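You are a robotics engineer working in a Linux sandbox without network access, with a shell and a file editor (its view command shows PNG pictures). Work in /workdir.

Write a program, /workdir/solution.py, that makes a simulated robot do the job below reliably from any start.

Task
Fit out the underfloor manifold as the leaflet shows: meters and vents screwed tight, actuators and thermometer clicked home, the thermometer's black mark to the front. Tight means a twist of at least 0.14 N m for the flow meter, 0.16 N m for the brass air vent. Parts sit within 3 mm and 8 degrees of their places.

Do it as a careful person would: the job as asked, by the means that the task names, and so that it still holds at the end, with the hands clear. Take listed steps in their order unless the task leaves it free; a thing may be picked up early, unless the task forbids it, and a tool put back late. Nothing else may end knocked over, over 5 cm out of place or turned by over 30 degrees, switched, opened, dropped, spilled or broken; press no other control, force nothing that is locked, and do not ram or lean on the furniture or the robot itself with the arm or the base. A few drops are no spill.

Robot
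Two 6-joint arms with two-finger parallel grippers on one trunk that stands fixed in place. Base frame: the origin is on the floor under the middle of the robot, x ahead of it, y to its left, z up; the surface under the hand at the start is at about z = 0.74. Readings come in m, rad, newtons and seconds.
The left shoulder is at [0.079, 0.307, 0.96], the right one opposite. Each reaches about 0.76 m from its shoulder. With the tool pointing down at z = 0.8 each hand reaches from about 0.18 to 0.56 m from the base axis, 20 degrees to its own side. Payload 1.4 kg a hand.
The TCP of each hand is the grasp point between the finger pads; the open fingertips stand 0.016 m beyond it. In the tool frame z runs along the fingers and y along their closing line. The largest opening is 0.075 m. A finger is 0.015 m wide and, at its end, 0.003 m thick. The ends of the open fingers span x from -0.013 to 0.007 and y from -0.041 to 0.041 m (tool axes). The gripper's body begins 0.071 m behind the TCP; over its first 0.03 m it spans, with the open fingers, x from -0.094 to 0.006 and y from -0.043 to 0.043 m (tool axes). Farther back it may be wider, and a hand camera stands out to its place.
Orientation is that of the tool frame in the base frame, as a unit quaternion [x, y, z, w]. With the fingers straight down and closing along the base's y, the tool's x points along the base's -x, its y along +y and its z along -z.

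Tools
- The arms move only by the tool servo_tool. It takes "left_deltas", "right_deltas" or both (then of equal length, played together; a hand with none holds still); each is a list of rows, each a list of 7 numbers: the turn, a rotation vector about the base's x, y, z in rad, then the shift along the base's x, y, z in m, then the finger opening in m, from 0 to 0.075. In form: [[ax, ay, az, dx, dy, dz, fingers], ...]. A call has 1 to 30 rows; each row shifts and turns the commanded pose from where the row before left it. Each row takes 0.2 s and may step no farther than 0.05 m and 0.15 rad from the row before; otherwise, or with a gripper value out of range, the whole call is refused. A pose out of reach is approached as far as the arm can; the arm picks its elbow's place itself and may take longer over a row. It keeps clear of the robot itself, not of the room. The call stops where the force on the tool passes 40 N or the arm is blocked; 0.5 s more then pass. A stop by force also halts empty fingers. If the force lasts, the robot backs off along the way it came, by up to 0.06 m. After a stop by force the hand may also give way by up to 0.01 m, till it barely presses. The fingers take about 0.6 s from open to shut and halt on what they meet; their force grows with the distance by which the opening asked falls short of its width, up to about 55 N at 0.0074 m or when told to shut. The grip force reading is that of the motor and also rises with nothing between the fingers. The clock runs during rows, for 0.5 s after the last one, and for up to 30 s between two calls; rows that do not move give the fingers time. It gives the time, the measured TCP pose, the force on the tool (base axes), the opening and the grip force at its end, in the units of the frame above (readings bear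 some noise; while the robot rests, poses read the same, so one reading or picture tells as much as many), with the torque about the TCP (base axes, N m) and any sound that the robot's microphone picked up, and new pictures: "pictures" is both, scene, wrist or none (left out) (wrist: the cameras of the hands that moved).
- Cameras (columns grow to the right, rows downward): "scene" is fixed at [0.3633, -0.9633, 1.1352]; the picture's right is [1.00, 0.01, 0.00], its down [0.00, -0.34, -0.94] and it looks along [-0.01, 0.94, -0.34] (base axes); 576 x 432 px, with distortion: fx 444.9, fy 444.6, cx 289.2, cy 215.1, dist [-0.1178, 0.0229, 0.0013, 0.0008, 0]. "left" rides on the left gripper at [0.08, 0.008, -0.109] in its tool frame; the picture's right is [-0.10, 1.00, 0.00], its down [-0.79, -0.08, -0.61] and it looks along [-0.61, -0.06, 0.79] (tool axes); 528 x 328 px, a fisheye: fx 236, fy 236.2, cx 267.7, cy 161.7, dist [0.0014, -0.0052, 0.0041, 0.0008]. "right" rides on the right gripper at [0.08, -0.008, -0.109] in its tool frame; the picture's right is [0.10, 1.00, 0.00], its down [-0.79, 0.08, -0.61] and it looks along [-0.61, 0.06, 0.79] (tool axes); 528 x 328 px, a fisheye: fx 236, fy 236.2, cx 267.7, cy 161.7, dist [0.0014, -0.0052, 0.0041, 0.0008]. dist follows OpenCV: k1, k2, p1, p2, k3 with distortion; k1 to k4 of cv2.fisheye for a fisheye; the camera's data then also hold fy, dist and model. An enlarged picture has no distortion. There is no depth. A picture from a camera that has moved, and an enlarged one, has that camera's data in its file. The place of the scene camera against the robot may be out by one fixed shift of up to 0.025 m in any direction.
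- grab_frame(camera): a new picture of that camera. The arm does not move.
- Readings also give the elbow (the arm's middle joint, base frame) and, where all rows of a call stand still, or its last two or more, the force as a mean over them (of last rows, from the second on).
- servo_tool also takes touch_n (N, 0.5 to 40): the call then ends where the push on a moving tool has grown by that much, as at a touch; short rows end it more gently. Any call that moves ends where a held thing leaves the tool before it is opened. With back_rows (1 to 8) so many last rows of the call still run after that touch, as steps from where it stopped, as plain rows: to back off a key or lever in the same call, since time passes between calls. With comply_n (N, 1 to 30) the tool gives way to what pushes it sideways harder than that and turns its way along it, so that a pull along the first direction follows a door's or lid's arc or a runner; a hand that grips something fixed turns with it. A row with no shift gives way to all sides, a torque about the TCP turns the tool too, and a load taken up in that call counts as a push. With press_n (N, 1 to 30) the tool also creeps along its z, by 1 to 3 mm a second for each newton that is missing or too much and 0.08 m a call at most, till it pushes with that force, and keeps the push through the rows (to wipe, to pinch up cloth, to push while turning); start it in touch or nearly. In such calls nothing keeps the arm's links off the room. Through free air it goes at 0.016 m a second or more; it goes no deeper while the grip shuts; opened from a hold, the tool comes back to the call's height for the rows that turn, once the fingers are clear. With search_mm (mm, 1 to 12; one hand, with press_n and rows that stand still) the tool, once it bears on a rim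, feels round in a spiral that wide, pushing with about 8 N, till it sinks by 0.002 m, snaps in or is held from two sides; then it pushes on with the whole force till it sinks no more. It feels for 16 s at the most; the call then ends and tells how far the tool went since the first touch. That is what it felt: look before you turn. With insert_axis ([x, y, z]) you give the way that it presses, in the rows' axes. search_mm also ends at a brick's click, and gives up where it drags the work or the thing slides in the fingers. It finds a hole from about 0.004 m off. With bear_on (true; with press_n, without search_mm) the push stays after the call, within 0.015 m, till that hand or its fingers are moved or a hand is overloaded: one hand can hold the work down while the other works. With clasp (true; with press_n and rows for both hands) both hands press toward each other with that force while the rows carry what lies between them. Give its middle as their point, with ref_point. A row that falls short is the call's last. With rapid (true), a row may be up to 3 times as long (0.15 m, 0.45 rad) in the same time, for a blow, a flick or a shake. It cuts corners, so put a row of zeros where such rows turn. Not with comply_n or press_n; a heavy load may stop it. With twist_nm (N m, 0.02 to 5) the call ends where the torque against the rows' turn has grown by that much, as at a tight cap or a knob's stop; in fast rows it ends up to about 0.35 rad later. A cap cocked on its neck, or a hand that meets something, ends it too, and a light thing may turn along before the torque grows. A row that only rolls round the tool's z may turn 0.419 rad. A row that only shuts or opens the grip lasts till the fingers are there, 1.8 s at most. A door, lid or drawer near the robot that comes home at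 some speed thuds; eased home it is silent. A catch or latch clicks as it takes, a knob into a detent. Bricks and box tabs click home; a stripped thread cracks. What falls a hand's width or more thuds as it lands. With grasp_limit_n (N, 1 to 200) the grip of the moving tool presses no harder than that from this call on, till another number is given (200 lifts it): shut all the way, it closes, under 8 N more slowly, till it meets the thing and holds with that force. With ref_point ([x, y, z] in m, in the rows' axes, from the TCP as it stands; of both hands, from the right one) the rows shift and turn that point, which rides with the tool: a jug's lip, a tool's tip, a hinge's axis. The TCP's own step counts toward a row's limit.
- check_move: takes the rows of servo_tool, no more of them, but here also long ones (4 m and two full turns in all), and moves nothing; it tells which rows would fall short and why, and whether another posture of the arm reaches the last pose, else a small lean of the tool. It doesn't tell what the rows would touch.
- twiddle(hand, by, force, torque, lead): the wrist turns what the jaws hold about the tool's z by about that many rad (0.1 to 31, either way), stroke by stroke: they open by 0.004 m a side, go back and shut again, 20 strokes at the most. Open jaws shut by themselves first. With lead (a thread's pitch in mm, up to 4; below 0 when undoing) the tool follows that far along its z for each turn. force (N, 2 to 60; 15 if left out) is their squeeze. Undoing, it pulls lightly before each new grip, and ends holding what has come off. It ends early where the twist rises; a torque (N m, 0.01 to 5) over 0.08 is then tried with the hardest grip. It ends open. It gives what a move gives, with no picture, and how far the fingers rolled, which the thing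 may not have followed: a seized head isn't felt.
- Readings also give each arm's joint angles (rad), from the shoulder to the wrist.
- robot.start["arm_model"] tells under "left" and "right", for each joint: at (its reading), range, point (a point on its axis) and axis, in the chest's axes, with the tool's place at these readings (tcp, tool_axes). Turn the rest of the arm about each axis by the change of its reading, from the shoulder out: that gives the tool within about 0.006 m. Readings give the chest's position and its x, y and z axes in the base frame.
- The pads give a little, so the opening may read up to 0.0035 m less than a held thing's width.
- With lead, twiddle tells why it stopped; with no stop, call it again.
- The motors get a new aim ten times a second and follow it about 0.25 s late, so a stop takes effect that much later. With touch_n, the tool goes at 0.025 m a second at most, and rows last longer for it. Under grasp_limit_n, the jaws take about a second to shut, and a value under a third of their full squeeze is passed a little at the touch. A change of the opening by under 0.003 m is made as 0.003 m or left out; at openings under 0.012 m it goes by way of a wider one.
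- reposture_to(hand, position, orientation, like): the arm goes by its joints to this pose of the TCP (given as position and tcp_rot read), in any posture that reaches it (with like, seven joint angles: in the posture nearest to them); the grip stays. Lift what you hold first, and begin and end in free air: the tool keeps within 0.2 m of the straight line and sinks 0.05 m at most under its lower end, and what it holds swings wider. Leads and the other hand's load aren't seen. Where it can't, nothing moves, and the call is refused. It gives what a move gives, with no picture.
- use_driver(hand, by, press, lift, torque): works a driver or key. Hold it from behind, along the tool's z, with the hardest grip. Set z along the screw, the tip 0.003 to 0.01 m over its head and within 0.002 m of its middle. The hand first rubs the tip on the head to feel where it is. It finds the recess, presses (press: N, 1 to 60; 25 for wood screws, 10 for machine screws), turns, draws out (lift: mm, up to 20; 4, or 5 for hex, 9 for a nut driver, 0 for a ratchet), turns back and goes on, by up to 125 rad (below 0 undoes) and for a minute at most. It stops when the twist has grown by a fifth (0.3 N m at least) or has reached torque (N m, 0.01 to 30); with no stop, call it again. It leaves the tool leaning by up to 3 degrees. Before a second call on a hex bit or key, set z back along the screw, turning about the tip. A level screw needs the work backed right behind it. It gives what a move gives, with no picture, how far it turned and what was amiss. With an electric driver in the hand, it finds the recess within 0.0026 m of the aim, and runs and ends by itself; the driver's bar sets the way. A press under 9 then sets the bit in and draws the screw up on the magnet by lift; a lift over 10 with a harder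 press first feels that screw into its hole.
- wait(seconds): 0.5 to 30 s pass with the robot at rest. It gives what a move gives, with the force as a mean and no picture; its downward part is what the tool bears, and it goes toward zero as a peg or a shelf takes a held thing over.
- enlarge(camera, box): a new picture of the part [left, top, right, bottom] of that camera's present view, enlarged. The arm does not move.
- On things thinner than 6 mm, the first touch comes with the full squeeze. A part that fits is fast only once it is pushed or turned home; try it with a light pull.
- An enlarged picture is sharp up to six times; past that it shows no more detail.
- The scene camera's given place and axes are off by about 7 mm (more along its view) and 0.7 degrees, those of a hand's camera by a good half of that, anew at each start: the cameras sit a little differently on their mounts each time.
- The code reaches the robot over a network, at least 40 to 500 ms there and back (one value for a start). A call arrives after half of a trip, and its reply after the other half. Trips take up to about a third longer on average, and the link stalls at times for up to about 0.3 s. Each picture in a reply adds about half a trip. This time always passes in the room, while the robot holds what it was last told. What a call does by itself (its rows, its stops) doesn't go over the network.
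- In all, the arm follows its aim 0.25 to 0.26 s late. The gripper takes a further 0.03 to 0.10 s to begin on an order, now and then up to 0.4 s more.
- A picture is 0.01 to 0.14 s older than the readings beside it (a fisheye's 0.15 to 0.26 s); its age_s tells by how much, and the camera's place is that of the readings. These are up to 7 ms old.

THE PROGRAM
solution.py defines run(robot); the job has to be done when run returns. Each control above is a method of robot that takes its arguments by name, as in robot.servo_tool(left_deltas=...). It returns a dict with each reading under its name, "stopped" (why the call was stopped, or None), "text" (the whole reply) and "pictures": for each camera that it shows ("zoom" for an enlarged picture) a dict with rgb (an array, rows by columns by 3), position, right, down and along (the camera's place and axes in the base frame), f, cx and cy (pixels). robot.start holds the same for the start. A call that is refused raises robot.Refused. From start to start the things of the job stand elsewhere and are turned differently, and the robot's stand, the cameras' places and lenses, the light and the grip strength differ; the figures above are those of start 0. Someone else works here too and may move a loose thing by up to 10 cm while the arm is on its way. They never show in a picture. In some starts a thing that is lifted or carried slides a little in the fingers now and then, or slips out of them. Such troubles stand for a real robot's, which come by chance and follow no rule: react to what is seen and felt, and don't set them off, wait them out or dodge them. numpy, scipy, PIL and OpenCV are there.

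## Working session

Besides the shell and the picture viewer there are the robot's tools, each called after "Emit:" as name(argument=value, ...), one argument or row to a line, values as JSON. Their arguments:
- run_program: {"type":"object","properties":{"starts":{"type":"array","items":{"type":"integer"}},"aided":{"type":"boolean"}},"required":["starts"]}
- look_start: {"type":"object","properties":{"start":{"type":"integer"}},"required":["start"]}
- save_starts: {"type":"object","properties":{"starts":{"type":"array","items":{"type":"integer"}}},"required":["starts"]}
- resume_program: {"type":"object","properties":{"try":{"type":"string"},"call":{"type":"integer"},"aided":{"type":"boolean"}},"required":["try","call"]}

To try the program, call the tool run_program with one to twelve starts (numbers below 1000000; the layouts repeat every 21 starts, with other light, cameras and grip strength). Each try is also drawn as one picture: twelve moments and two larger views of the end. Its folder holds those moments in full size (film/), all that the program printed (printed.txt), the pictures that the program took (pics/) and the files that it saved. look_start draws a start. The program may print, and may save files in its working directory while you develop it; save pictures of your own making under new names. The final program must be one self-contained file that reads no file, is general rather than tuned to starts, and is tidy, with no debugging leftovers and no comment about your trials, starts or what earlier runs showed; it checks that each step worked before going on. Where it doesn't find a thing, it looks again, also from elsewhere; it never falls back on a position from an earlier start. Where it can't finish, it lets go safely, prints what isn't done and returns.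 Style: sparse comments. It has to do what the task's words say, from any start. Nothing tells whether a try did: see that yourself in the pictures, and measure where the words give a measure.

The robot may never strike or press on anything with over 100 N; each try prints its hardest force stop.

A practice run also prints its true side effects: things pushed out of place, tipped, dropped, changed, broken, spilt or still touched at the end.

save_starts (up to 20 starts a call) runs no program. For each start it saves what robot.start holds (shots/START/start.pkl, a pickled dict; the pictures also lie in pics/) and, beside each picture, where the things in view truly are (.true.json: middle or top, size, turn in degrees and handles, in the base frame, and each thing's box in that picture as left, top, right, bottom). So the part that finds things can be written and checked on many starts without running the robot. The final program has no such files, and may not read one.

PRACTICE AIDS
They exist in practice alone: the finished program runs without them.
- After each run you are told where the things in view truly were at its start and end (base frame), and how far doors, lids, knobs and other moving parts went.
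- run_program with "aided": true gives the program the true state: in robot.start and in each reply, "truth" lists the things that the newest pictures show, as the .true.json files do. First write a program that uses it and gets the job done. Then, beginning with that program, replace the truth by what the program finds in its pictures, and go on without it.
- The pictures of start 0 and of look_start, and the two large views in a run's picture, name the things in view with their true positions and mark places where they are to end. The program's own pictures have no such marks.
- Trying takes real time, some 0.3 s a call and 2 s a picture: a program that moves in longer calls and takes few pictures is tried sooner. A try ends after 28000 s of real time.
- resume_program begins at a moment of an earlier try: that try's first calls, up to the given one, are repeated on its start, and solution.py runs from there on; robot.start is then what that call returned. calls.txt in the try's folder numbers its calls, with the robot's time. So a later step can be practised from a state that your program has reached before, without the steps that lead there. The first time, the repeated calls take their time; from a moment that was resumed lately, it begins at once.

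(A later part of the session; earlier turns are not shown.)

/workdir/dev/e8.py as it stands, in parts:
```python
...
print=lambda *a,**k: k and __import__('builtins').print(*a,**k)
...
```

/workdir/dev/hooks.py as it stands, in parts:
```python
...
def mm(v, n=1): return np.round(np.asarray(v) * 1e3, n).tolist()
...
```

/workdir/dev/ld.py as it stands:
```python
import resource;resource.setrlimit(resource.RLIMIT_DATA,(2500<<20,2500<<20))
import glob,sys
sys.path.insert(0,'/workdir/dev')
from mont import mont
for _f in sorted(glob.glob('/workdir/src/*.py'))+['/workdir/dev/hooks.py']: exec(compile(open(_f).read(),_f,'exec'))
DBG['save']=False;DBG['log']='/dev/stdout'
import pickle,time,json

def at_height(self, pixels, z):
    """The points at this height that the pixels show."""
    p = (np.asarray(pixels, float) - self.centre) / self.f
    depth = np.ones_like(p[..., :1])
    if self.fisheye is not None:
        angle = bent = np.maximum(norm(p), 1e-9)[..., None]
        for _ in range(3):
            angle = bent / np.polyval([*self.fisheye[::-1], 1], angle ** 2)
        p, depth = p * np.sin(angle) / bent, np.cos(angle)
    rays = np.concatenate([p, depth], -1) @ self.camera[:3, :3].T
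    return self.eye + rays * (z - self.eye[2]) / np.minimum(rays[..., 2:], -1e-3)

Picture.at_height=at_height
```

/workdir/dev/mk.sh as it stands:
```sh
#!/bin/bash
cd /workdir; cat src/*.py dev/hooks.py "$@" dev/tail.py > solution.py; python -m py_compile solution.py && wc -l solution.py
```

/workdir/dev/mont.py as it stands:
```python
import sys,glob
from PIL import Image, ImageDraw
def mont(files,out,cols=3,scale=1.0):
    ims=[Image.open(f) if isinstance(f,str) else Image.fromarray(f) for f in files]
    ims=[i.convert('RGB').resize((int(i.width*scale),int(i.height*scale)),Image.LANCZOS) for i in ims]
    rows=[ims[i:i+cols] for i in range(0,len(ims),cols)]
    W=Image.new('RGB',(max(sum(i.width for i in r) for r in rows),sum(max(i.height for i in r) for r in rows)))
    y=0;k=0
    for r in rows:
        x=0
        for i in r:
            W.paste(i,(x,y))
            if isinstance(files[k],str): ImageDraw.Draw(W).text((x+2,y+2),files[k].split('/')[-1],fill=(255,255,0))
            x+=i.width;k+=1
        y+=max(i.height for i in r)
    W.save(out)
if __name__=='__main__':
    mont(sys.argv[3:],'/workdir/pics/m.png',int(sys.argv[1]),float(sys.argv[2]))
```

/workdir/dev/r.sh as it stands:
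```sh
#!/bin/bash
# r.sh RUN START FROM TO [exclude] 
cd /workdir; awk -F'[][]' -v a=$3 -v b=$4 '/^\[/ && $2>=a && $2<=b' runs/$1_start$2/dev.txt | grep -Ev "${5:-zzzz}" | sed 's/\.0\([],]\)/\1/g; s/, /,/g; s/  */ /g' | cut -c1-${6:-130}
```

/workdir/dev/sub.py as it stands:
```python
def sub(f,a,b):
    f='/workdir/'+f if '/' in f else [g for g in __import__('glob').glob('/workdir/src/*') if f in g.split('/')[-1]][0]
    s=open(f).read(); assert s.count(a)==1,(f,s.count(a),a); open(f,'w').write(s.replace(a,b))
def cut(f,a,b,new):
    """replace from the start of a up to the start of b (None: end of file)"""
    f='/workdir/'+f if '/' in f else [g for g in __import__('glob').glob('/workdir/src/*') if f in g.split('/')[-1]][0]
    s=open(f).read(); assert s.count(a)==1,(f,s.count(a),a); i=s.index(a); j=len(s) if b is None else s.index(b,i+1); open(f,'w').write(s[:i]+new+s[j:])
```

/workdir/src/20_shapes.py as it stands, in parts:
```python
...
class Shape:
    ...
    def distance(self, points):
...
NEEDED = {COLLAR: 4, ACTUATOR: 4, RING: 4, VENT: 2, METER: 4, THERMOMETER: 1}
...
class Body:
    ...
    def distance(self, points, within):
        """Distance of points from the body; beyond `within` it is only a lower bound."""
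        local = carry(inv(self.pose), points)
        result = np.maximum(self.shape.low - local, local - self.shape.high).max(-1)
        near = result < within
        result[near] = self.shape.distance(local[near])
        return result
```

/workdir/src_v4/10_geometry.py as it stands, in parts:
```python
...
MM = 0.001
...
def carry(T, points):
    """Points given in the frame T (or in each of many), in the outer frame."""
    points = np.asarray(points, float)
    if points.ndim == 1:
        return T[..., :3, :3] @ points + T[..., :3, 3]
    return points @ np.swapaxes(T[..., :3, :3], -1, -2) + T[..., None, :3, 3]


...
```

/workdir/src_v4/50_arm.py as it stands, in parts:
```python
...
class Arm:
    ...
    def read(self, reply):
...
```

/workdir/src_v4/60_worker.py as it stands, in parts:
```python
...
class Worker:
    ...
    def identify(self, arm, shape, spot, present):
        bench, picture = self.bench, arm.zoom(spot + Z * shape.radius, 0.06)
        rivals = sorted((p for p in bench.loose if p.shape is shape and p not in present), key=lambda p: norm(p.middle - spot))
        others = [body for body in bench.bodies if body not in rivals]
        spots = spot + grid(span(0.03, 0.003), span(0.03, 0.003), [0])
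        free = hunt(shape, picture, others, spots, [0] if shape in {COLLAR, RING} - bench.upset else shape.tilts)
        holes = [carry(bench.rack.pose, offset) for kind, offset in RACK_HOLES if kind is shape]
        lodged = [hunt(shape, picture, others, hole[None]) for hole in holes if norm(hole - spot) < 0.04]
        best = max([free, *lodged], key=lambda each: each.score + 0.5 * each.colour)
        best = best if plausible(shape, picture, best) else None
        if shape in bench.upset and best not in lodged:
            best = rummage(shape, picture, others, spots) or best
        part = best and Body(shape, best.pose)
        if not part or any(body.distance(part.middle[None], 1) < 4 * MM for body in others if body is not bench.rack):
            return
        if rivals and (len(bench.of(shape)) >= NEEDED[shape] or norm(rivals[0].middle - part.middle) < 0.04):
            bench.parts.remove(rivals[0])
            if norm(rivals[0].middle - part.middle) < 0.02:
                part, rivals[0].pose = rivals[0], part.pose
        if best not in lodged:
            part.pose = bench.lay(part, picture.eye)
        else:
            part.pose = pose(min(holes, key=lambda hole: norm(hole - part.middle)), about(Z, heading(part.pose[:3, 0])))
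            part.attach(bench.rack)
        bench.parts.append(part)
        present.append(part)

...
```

Emit:
run_program(
  starts=[0,5,11,16,13],
  aided=true,
)

```text
start 0: the program ran to its end; ended at 1237 s after 1111 calls; force stops 0; side effects: none; picture: runs/026_start0/film.png
truly, at the start (base frame, m): underfloor manifold middle [0.518, -0.005, 0.8], turned -91.0 degrees; red locking collar middle [0.36, 0.054, 0.749], turned -32.0 degrees; red locking collar middle [0.674, -0.023, 0.749], turned -51.0 degrees; red locking collar middle [0.355, -0.237, 0.749], turned 21.0 degrees; red locking collar middle [0.33, -0.387, 0.749], turned -42.0 degrees; grey adapter ring middle [0.283, -0.278, 0.747], turned 73.0 degrees; grey adapter ring middle [0.493, -0.352, 0.747], turned 143.0 degrees; grey adapter ring middle [0.365, -0.17, 0.747], turned 162.0 degrees; grey adapter ring middle [0.41, -0.475, 0.747], turned 49.0 degrees; flow meter middle [0.426, 0.425, 0.787], turned -85.0 degrees; flow meter middle [0.486, 0.43, 0.787], turned -85.0 degrees; flow meter middle [0.431, 0.371, 0.787], turned -85.0 degrees; flow meter middle [0.491, 0.376, 0.787], turned -85.0 degrees; brass air vent middle [0.441, 0.313, 0.784], turned -85.0 degrees; brass air vent middle [0.51, 0.319, 0.784], turned -85.0 degrees; dial thermometer middle [0.569, 0.402, 0.761], turned -85.0 degrees
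truly, at the end (base frame, m): underfloor manifold middle [0.43, 0.036, 0.8], turned -91.0 degrees; red locking collar middle [0.33, -0.554, 0.749], turned -153.0 degrees; red locking collar middle [0.674, -0.023, 0.749], turned -51.0 degrees; red locking collar middle [0.355, -0.237, 0.749], turned 21.0 degrees; red locking collar middle [0.33, -0.387, 0.749], turned -42.0 degrees; grey adapter ring middle [0.283, -0.278, 0.747], turned 73.0 degrees; grey adapter ring middle [0.493, -0.352, 0.747], turned 143.0 degrees; grey adapter ring middle [0.418, -0.388, 0.747], turned 58.0 degrees; grey adapter ring middle [0.41, -0.475, 0.747], turned 49.0 degrees; flow meter middle [0.426, 0.425, 0.787], turned -85.0 degrees; flow meter middle [0.486, 0.43, 0.787], turned -85.0 degrees; flow meter middle [0.431, 0.371, 0.787], turned -85.0 degrees; brass air vent middle [0.441, 0.313, 0.784], turned -85.0 degrees; brass air vent middle [0.51, 0.319, 0.784], turned -85.0 degrees; white actuator middle [0.475, -0.268, 0.765], turned -98.0 degrees; white actuator middle [0.4, -0.304, 0.765], turned -88.0 degrees
thermometer False drops left [1]

start 5: the program ran to its end; ended at 422 s after 267 calls; force stops 0; side effects: none; picture: runs/026_start5/film.png
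truly, at the start (base frame, m): underfloor manifold middle [0.505, -0.01, 0.8], turned -88.0 degrees; red locking collar middle [0.355, 0.065, 0.749], turned 34.0 degrees; red locking collar middle [0.299, 0.112, 0.749], turned 147.0 degrees; red locking collar middle [0.321, -0.065, 0.749], turned -49.0 degrees; grey adapter ring middle [0.692, -0.282, 0.747], turned 2.0 degrees; grey adapter ring middle [0.52, -0.423, 0.747], turned 93.0 degrees; grey adapter ring middle [0.384, -0.384, 0.747], turned 79.0 degrees; grey adapter ring middle [0.367, -0.321, 0.747], turned 53.0 degrees; flow meter middle [0.447, 0.368, 0.787], turned -79.0 degrees; flow meter middle [0.506, 0.379, 0.787], turned -79.0 degrees; flow meter middle [0.458, 0.314, 0.787], turned -79.0 degrees; flow meter middle [0.516, 0.326, 0.787], turned -79.0 degrees; brass air vent middle [0.474, 0.258, 0.784], turned -79.0 degrees; brass air vent middle [0.542, 0.272, 0.784], turned -79.0 degrees; dial thermometer middle [0.591, 0.361, 0.761], turned -79.0 degrees; white actuator middle [0.516, -0.301, 0.759], turned -102.0 degrees
truly, at the end (base frame, m): underfloor manifold middle [0.438, -0.023, 0.8], turned -90.0 degrees; red locking collar middle [0.343, -0.554, 0.749], turned -101.0 degrees; red locking collar middle [0.649, 0.071, 0.749], turned -58.0 degrees; red locking collar middle [0.299, 0.112, 0.749], turned 147.0 degrees; red locking collar middle [0.326, 0.361, 0.749], turned 12.0 degrees; grey adapter ring middle [0.692, -0.282, 0.747], turned 2.0 degrees; grey adapter ring middle [0.52, -0.423, 0.747], turned 93.0 degrees; grey adapter ring middle [0.384, -0.384, 0.747], turned 79.0 degrees; grey adapter ring middle [0.367, -0.321, 0.747], turned 53.0 degrees; flow meter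 middle [0.447, 0.368, 0.787], turned -79.0 degrees; flow meter middle [0.506, 0.379, 0.787], turned -79.0 degrees; flow meter middle [0.458, 0.314, 0.787], turned -79.0 degrees; flow meter middle [0.516, 0.326, 0.787], turned -79.0 degrees; brass air vent middle [0.474, 0.258, 0.784], turned -79.0 degrees; brass air vent middle [0.542, 0.272, 0.784], turned -79.0 degrees; dial thermometer middle [0.486, 0.115, 0.859], turned -90.0 degrees
thermometer True drops left [1]

start 11: the program ran to its end; ended at 585 s after 517 calls; force stops 0; side effects: none; picture: runs/026_start11/film.png
truly, at the start (base frame, m): underfloor manifold middle [0.549, 0.007, 0.8], turned -97.0 degrees; red locking collar middle [0.295, 0.024, 0.749], turned 129.0 degrees; red locking collar middle [0.292, 0.152, 0.749], turned -163.0 degrees; red locking collar middle [0.342, -0.051, 0.749], turned -63.0 degrees; red locking collar middle [0.347, 0.142, 0.749], turned -17.0 degrees; grey adapter ring middle [0.367, 0.012, 0.747], turned -45.0 degrees; grey adapter ring middle [0.389, -0.184, 0.747], turned 113.0 degrees; grey adapter ring middle [0.658, -0.445, 0.747], turned -158.0 degrees; grey adapter ring middle [0.309, -0.416, 0.747], turned 121.0 degrees; flow meter middle [0.41, 0.446, 0.787], turned -97.0 degrees; flow meter middle [0.469, 0.439, 0.787], turned -97.0 degrees; flow meter middle [0.403, 0.392, 0.787], turned -97.0 degrees; flow meter middle [0.463, 0.384, 0.787], turned -97.0 degrees; brass air vent middle [0.401, 0.333, 0.784], turned -97.0 degrees; brass air vent middle [0.47, 0.325, 0.784], turned -97.0 degrees; dial thermometer middle [0.544, 0.394, 0.761], turned -97.0 degrees
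truly, at the end (base frame, m): underfloor manifold middle [0.437, 0.049, 0.8], turned -94.0 degrees; red locking collar middle [0.295, 0.024, 0.749], turned 129.0 degrees; red locking collar middle [0.292, 0.152, 0.749], turned -163.0 degrees; red locking collar middle [0.34, -0.527, 0.749], turned -138.0 degrees; red locking collar middle [0.462, 0.555, 0.749], turned 43.0 degrees; grey adapter ring middle [0.326, -0.271, 0.747], turned -76.0 degrees; grey adapter ring middle [0.415, -0.452, 0.747], turned 68.0 degrees; grey adapter ring middle [0.658, -0.445, 0.747], turned -158.0 degrees; grey adapter ring middle [0.309, -0.416, 0.747], turned 121.0 degrees; flow meter middle [0.41, 0.446, 0.787], turned -97.0 degrees; flow meter middle [0.469, 0.439, 0.787], turned -97.0 degrees; flow meter middle [0.403, 0.392, 0.787], turned -97.0 degrees; flow meter middle [0.463, 0.384, 0.787], turned -97.0 degrees; brass air vent middle [0.401, 0.333, 0.784], turned -97.0 degrees; brass air vent middle [0.47, 0.325, 0.784], turned -97.0 degrees; dial thermometer middle [0.496, 0.183, 0.859], turned -94.0 degrees
thermometer True drops left [0]

start 16: the program ran to its end; ended at 559 s after 403 calls; force stops 0; side effects: none; picture: runs/026_start16/film.png
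truly, at the start (base frame, m): underfloor manifold middle [0.505, 0.123, 0.8], turned -90.0 degrees; red locking collar middle [0.646, 0.177, 0.749], turned 24.0 degrees; red locking collar middle [0.648, 0.038, 0.749], turned -67.0 degrees; red locking collar middle [0.379, -0.188, 0.749], turned 124.0 degrees; red locking collar middle [0.299, -0.044, 0.749], turned 96.0 degrees; grey adapter ring middle [0.333, 0.228, 0.747], turned -49.0 degrees; grey adapter ring middle [0.628, -0.25, 0.747], turned 12.0 degrees; grey adapter ring middle [0.335, -0.32, 0.747], turned 19.0 degrees; grey adapter ring middle [0.359, -0.122, 0.747], turned 140.0 degrees; flow meter middle [0.321, 0.512, 0.787], turned -77.0 degrees; flow meter middle [0.379, 0.525, 0.787], turned -77.0 degrees; flow meter middle [0.333, 0.458, 0.787], turned -77.0 degrees; flow meter middle [0.391, 0.472, 0.787], turned -77.0 degrees; brass air vent middle [0.35, 0.403, 0.784], turned -77.0 degrees; brass air vent middle [0.418, 0.418, 0.784], turned -77.0 degrees; dial thermometer middle [0.465, 0.509, 0.761], turned -77.0 degrees
truly, at the end (base frame, m): underfloor manifold middle [0.436, 0.067, 0.8], turned -88.0 degrees; red locking collar middle [0.646, 0.177, 0.749], turned 24.0 degrees; red locking collar middle [0.648, 0.038, 0.749], turned -67.0 degrees; red locking collar middle [0.379, -0.188, 0.749], turned 124.0 degrees; red locking collar middle [0.299, -0.044, 0.749], turned 96.0 degrees; grey adapter ring middle [0.628, -0.25, 0.747], turned 12.0 degrees; grey adapter ring middle [0.335, -0.32, 0.747], turned 19.0 degrees; grey adapter ring middle [0.355, -0.389, 0.747], turned 80.0 degrees; flow meter middle [0.321, 0.512, 0.787], turned -77.0 degrees; flow meter middle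 [0.379, 0.525, 0.787], turned -77.0 degrees; flow meter middle [0.333, 0.458, 0.787], turned -77.0 degrees; flow meter middle [0.391, 0.472, 0.787], turned -77.0 degrees; brass air vent middle [0.35, 0.403, 0.784], turned -77.0 degrees; brass air vent middle [0.419, 0.418, 0.784], turned -77.0 degrees; dial thermometer middle [0.479, 0.207, 0.859], turned -88.0 degrees; white actuator middle [0.511, -0.224, 0.765], turned -94.0 degrees
thermometer True drops left [0]

start 13: the program ran to its end; ended at 546 s after 496 calls; force stops 0; side effects: none; picture: runs/026_start13/film.png
truly, at the start (base frame, m): underfloor manifold middle [0.517, 0.009, 0.8], turned -93.0 degrees; red locking collar middle [0.302, 0.227, 0.749], turned 78.0 degrees; red locking collar middle [0.655, -0.101, 0.749], turned 103.0 degrees; red locking collar middle [0.303, -0.082, 0.749], turned -73.0 degrees; red locking collar middle [0.363, -0.13, 0.749], turned 15.0 degrees; grey adapter ring middle [0.31, -0.277, 0.747], turned 152.0 degrees; grey adapter ring middle [0.334, -0.337, 0.747], turned 15.0 degrees; grey adapter ring middle [0.372, -0.004, 0.747], turned -124.0 degrees; grey adapter ring middle [0.421, -0.449, 0.747], turned 71.0 degrees; flow meter middle [0.419, 0.394, 0.787], turned -84.0 degrees; flow meter middle [0.479, 0.4, 0.787], turned -84.0 degrees; flow meter middle [0.425, 0.339, 0.787], turned -84.0 degrees; flow meter middle [0.485, 0.345, 0.787], turned -84.0 degrees; brass air vent middle [0.436, 0.282, 0.784], turned -84.0 degrees; brass air vent middle [0.506, 0.289, 0.784], turned -84.0 degrees; dial thermometer middle [0.562, 0.373, 0.761], turned -84.0 degrees
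truly, at the end (base frame, m): underfloor manifold middle [0.434, -0.006, 0.8], turned -97.0 degrees; red locking collar middle [0.302, 0.227, 0.749], turned 78.0 degrees; red locking collar middle [0.655, -0.101, 0.749], turned 103.0 degrees; red locking collar middle [0.343, -0.527, 0.749], turned -162.0 degrees; red locking collar middle [0.328, -0.435, 0.749], turned -103.0 degrees; grey adapter ring middle [0.31, -0.277, 0.747], turned 152.0 degrees; grey adapter ring middle [0.334, -0.337, 0.747], turned 15.0 degrees; grey adapter ring middle [0.421, -0.449, 0.747], turned 71.0 degrees; flow meter middle [0.419, 0.394, 0.787], turned -84.0 degrees; flow meter middle [0.479, 0.4, 0.787], turned -84.0 degrees; flow meter middle [0.425, 0.339, 0.787], turned -84.0 degrees; flow meter middle [0.485, 0.345, 0.787], turned -84.0 degrees; brass air vent middle [0.436, 0.282, 0.784], turned -84.0 degrees; brass air vent middle [0.506, 0.289, 0.784], turned -84.0 degrees; dial thermometer middle [0.498, 0.126, 0.859], turned -97.0 degrees; white actuator middle [0.303, 0.31, 0.765], turned -104.0 degrees
thermometer True drops left [0]
```

```bash
cd /workdir; for s in 0 5 11 16 13; do echo "== $s"; grep -E "\* (insert|take|put_down|shove|rake|TROUBLE|TRUTH|DONE)" runs/026_start$s/dev.txt | sed -n '/TRUTH/,$p' | sed -E 's/^\[([0-9]+)\] \* /\1 /; s/(the )?thermometer//g; s/room [0-9]+//; s/\.0([],])/\1/g; s/, /,/g; s/ [lr] \[[^]]*\]//; s/ az -?[0-9]+ lean//; s/  */ /g' | grep -v "slipped\|given up" | head -22 | tr '\n' ';' | cut -c1-700; echo; done; python - <<'E'
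from PIL import Image
import glob
f=sorted(glob.glob('/workdir/runs/026_start0/film/*'));print([x.split('/')[-1] for x in f][-4:])
E
```

```text
== 0
167 TRUTH [[379,419,765]];175 TROUBLE there is no way to get at ;176 TROUBLE there is no way to get at ;177 TROUBLE there is no way to get at ;341 TROUBLE there is no way to get at ;370 take (L92 az-94)@[559,-262,760] 6 ;381 put_down 49 -> (L50 az45)@[520,-465,753];405 TROUBLE is not where it was;491 take (L179 az2)@[643,-360,757] 24 ;502 TROUBLE sits awkwardly in the fingers;507 put_down -10 -> (L148 az150)@[330,-468,766];528 TROUBLE is not where it was;621 TROUBLE there is no way to get at ;623 TROUBLE there is no way to get at ;625 TROUBLE there is no way to get at ;790 TROUBLE there is no way to get at ;945 TROUBLE there is no way to get at ;1108 TROUBLE there is no way to get at ;

== 5
150 TRUTH [[294,498,756]];161 take (L180 az-153)@[293,499,757] -30 ;171 put_down 48 -> (L102 az45)@[355,495,763];188 take (L94 az43)@[352,497,760] -4 ;198 put_down 41 -> (L50 az45)@[355,495,753];214 take (L49 az30)@[356,491,753] -19 ;224 insert 29 ;266 DONE [-138,48] t=415 cpu=35;

== 11
222 TRUTH [[385,569,756]];234 take (L179 az-124)@[381,570,757] -30 ;245 put_down 50 -> (L102 az-0)@[340,555,763];264 take (L94 az-2)@[341,559,760] -4 ;275 put_down 41 -> (L50 az45)@[340,555,753];296 take (L49 az44)@[340,556,753] -19 ;307 insert 30 ;331 TROUBLE does not sit right;337 take @[493,183,867] 8 ;352 TRUTH [[277,463,756]];364 take (L180 az-120)@[273,463,757] -30 ;374 put_down 49 -> (L102 az0)@[340,555,763];392 take (L94 az-1)@[339,555,760] -12 ;403 put_down 34 -> (L50 az0)@[340,570,753];421 take (L49 az0)@[339,571,753] -19 ;432 insert 30 ;455 TROUBLE does not sit right;461 take @[493,183,866] 16 ;472 insert 15 ;516 DONE [-138,48] t=580 cpu=70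;

== 16
190 TRUTH [[413,333,753]];210 take (L48 az-177)@[412,332,754] 18 ;221 put_down 22 -> (L50 az135)@[400,330,753];240 take (L48 az135)@[402,327,753] -2 ;250 insert 45 ;273 TROUBLE does not sit right;279 take @[478,205,865] 15 ;293 TRUTH [[351,326,753]];306 take (L48 az-141)@[351,325,753] -22 ;316 insert 23 ;341 TROUBLE does not sit right;347 take @[478,206,864] 8 ;357 insert 7 ;402 DONE [-138,48] t=554 cpu=62;

== 13
223 TRUTH [[412,533,756]];238 take (L179 az102)@[412,533,757] -29 ;249 put_down 48 -> (L102 az-0)@[355,510,763];269 take (L94 az-2)@[355,515,760] -4 ;280 put_down 41 -> (L50 az45)@[355,510,753];299 take (L49 az46)@[354,509,753] -19 ;310 insert 30 ;334 TROUBLE does not sit right;340 take @[498,126,865] 8 ;355 TRUTH [[321,554,760]];367 take (L94 az-134)@[323,555,761] 27 ;378 put_down -17 -> (L50 az135)@[355,510,753];398 take (L49 az134)@[355,510,753] -19 ;409 insert 30 ;432 TROUBLE does not sit right;437 take @[498,127,866] 7 ;448 insert 7 ;495 DONE [-138,48] t=540 cpu=74;

['08_728s.png', '09_899s.png', '10_1052s.png', '11_1237s.png']
```

```bash
cd /workdir && dev/r.sh 026 0 168 178 'send|feel|fit#[0-9]+ (manifold|lock|adap|actu|rack|finger)' | head; grep -n -B3 "stock.*+.*thermometer" runs/026_start0/dev.txt | grep -v "send\|manifold" | cut -c1-150 | head -40; grep -n "^NEEDED" src/*.py
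```

```text
[168] * TROUBLE the thermometer slipped out of the fingers
[175] hunt#77 thermometer s=0.32 c=1.00 n=138 at [385,419,787] tilt 178
[175] stock - + thermometer(L125 az5)@[378,419,765]
[175] * TROUBLE there is no way to get at the thermometer
[176] * TROUBLE there is no way to get at the thermometer
[177] * TROUBLE there is no way to get at the thermometer
200-[175]    hunt#77 thermometer s=0.32 c=1.00 n=138 at [385.0, 419.0, 787.0] tilt 178
201:[175]   stock - + thermometer(L125 az5)@[378.0, 419.0, 765.0]
--
370-[361]    hunt#214 thermometer s=0.27 c=0.88 n=122 at [769.0, -145.0, 770.0] tilt 179
371-[362]    hunt#215 thermometer s=0.37 c=0.50 n=214 at [745.0, -143.0, 742.0] tilt 50
372-[363]    hunt#216 thermometer s=0.50 c=0.94 n=118 at [553.0, -244.0, 763.0] tilt 91
373:[363] * stock - thermometer(L123 az5)@[379.0, 418.0, 765.0] + thermometer(L91 az-81)@[557.0, -265.0, 760.0]
--
681-[620]    hunt#425 thermometer s=0.36 c=1.00 n=83 at [729.0, 207.0, 775.0] tilt 180
682-[621]    hunt#426 thermometer s=0.27 c=1.00 n=106 at [392.0, 425.0, 772.0] tilt 179
683:[621]   stock - + thermometer(L124 az5)@[379.0, 419.0, 765.0]
src/20_shapes.py:247:NEEDED = {COLLAR: 4, ACTUATOR: 4, RING: 4, VENT: 2, METER: 4, THERMOMETER: 1}
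```

```bash
cd /workdir && d=runs/026_start0/dbg; python dev/mont.py 4 0.6 $d/0077.jpg $d/0216.jpg $d/0426.jpg; grep "stock" runs/026_start0/dev.txt | grep "actuator" | cut -c1-200 | head
```

```text
[26]   stock - + collar@[353.0, -238.0, 749.0] collar@[361.0, 53.0, 749.0] actuator(L92 az-95)@[559.0, -293.0, 761.0] actuator@[474.0, -270.0, 766.0] actuator@[645.0, -361.0, 766.0] actuator@[399.0, -
[56] * stock actuator(L92 az-95)@[559,-293,761] actuator@[474,-270,766] actuator@[645,-361,766] ring@[492,-355,747] ring@[407,-478,748] collar@[328,-388,749] collar@[360,51,749] collar@[673,-25,749] a
[387] * stock - actuator(L92 az-95)@[559.0, -293.0, 761.0] + actuator(L178 az-82)@[408.0, -370.0, 766.0]
[415] * stock - actuator@[642.0, -359.0, 765.0] + actuator(L92 az47)@[578.0, -439.0, 760.0]
[425] * stock - actuator(L92 az47)@[578.0, -439.0, 760.0] + actuator@[646.0, -358.0, 765.0]
[434] * stock - actuator@[646.0, -358.0, 765.0] + actuator(L93 az47)@[578.0, -441.0, 761.0]
[445] * stock - actuator(L93 az47)@[578.0, -441.0, 761.0] + actuator@[644.0, -360.0, 766.0]
[468] * stock - actuator@[644.0, -360.0, 766.0] + actuator(L93 az47)@[573.0, -440.0, 761.0]
[480] * stock - actuator(L93 az47)@[573.0, -440.0, 761.0] + actuator@[642.0, -359.0, 765.0]
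[486]   stock - + actuator(L93 az47)@[576.0, -440.0, 761.0]
```

View /workdir/pics/m.png

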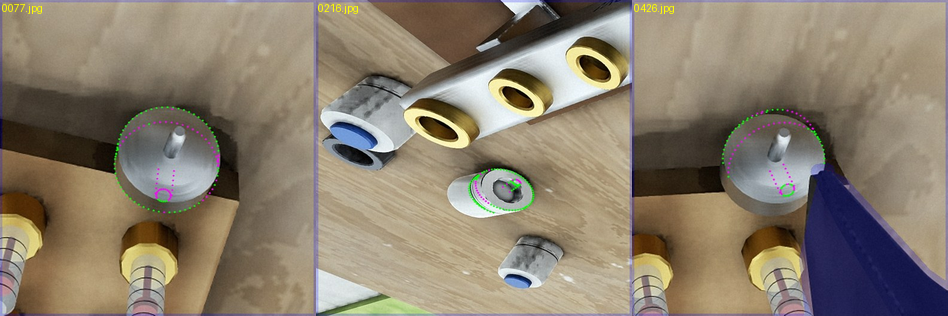

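```bash
cd /workdir && cat > /tmp/e.py <<'E'
exec(open('/workdir/dev/sub.py').read())
cut('60_','        part = best and Body(shape, best.pose)','        if rivals and (len','''        if not best:
            return
        part, core = Body(shape, best.pose), carry(best.pose, np.median(shape.skin, 0, keepdims=True))
        if any(body.distance(core, 1) < (9 if body in bench.loose else 4) * MM for body in others if body is not bench.rack):
            return
''')
E
python /tmp/e.py; python - <<'E'
exec(open('/workdir/dev/ld.py').read())
for s in NEEDED: print(s.name,mm(np.median(s.skin,0)),mm(s.skin.mean(0)),mm(s.middle),mm(s.height))
E
```

```text
locking collar [-0.0, 0.0, 9.0] [-0.0, -0.0, 9.0] [0.0, 0.0, 9.0] 18.0
actuator [-0.0, 0.0, 35.0] [-0.0, -0.0, 29.5] [0.0, 0.0, 25.5] 51.0
adapter ring [-0.0, 0.0, 7.5] [-0.0, -0.0, 7.5] [0.0, 0.0, 7.5] 15.0
air vent [-0.0, 0.0, 32.0] [-0.0, 0.0, 34.8] [0.0, 0.0, 30.0] 60.0
flow meter [-0.0, 0.0, 33.5] [-0.0, -0.0, 35.0] [0.0, 0.0, 33.0] 66.0
thermometer [-0.0, 0.0, 22.0] [-0.0, 0.4, 22.2] [0.0, 0.0, 16.5] 33.0
```

```bash
cd /workdir && sed -i 's/np.median(shape.skin, 0, keepdims=True)/shape.skin.mean(0, keepdims=True)/' src/60_worker.py && dev/dd.sh 2 6 && rm -rf src_v4 && cp -r src src_v4 && dev/mk.sh dev/trace.py
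```

```text
2 done 19 sim 1878 calls 1296 cpu 70 {'put_down': 6, 'TROUBLE': 0, 'LIMIT': 0}
6 done 19 sim 1856 calls 1285 cpu 91 {'put_down': 6, 'TROUBLE': 0, 'LIMIT': 0}
2452 solution.py
```

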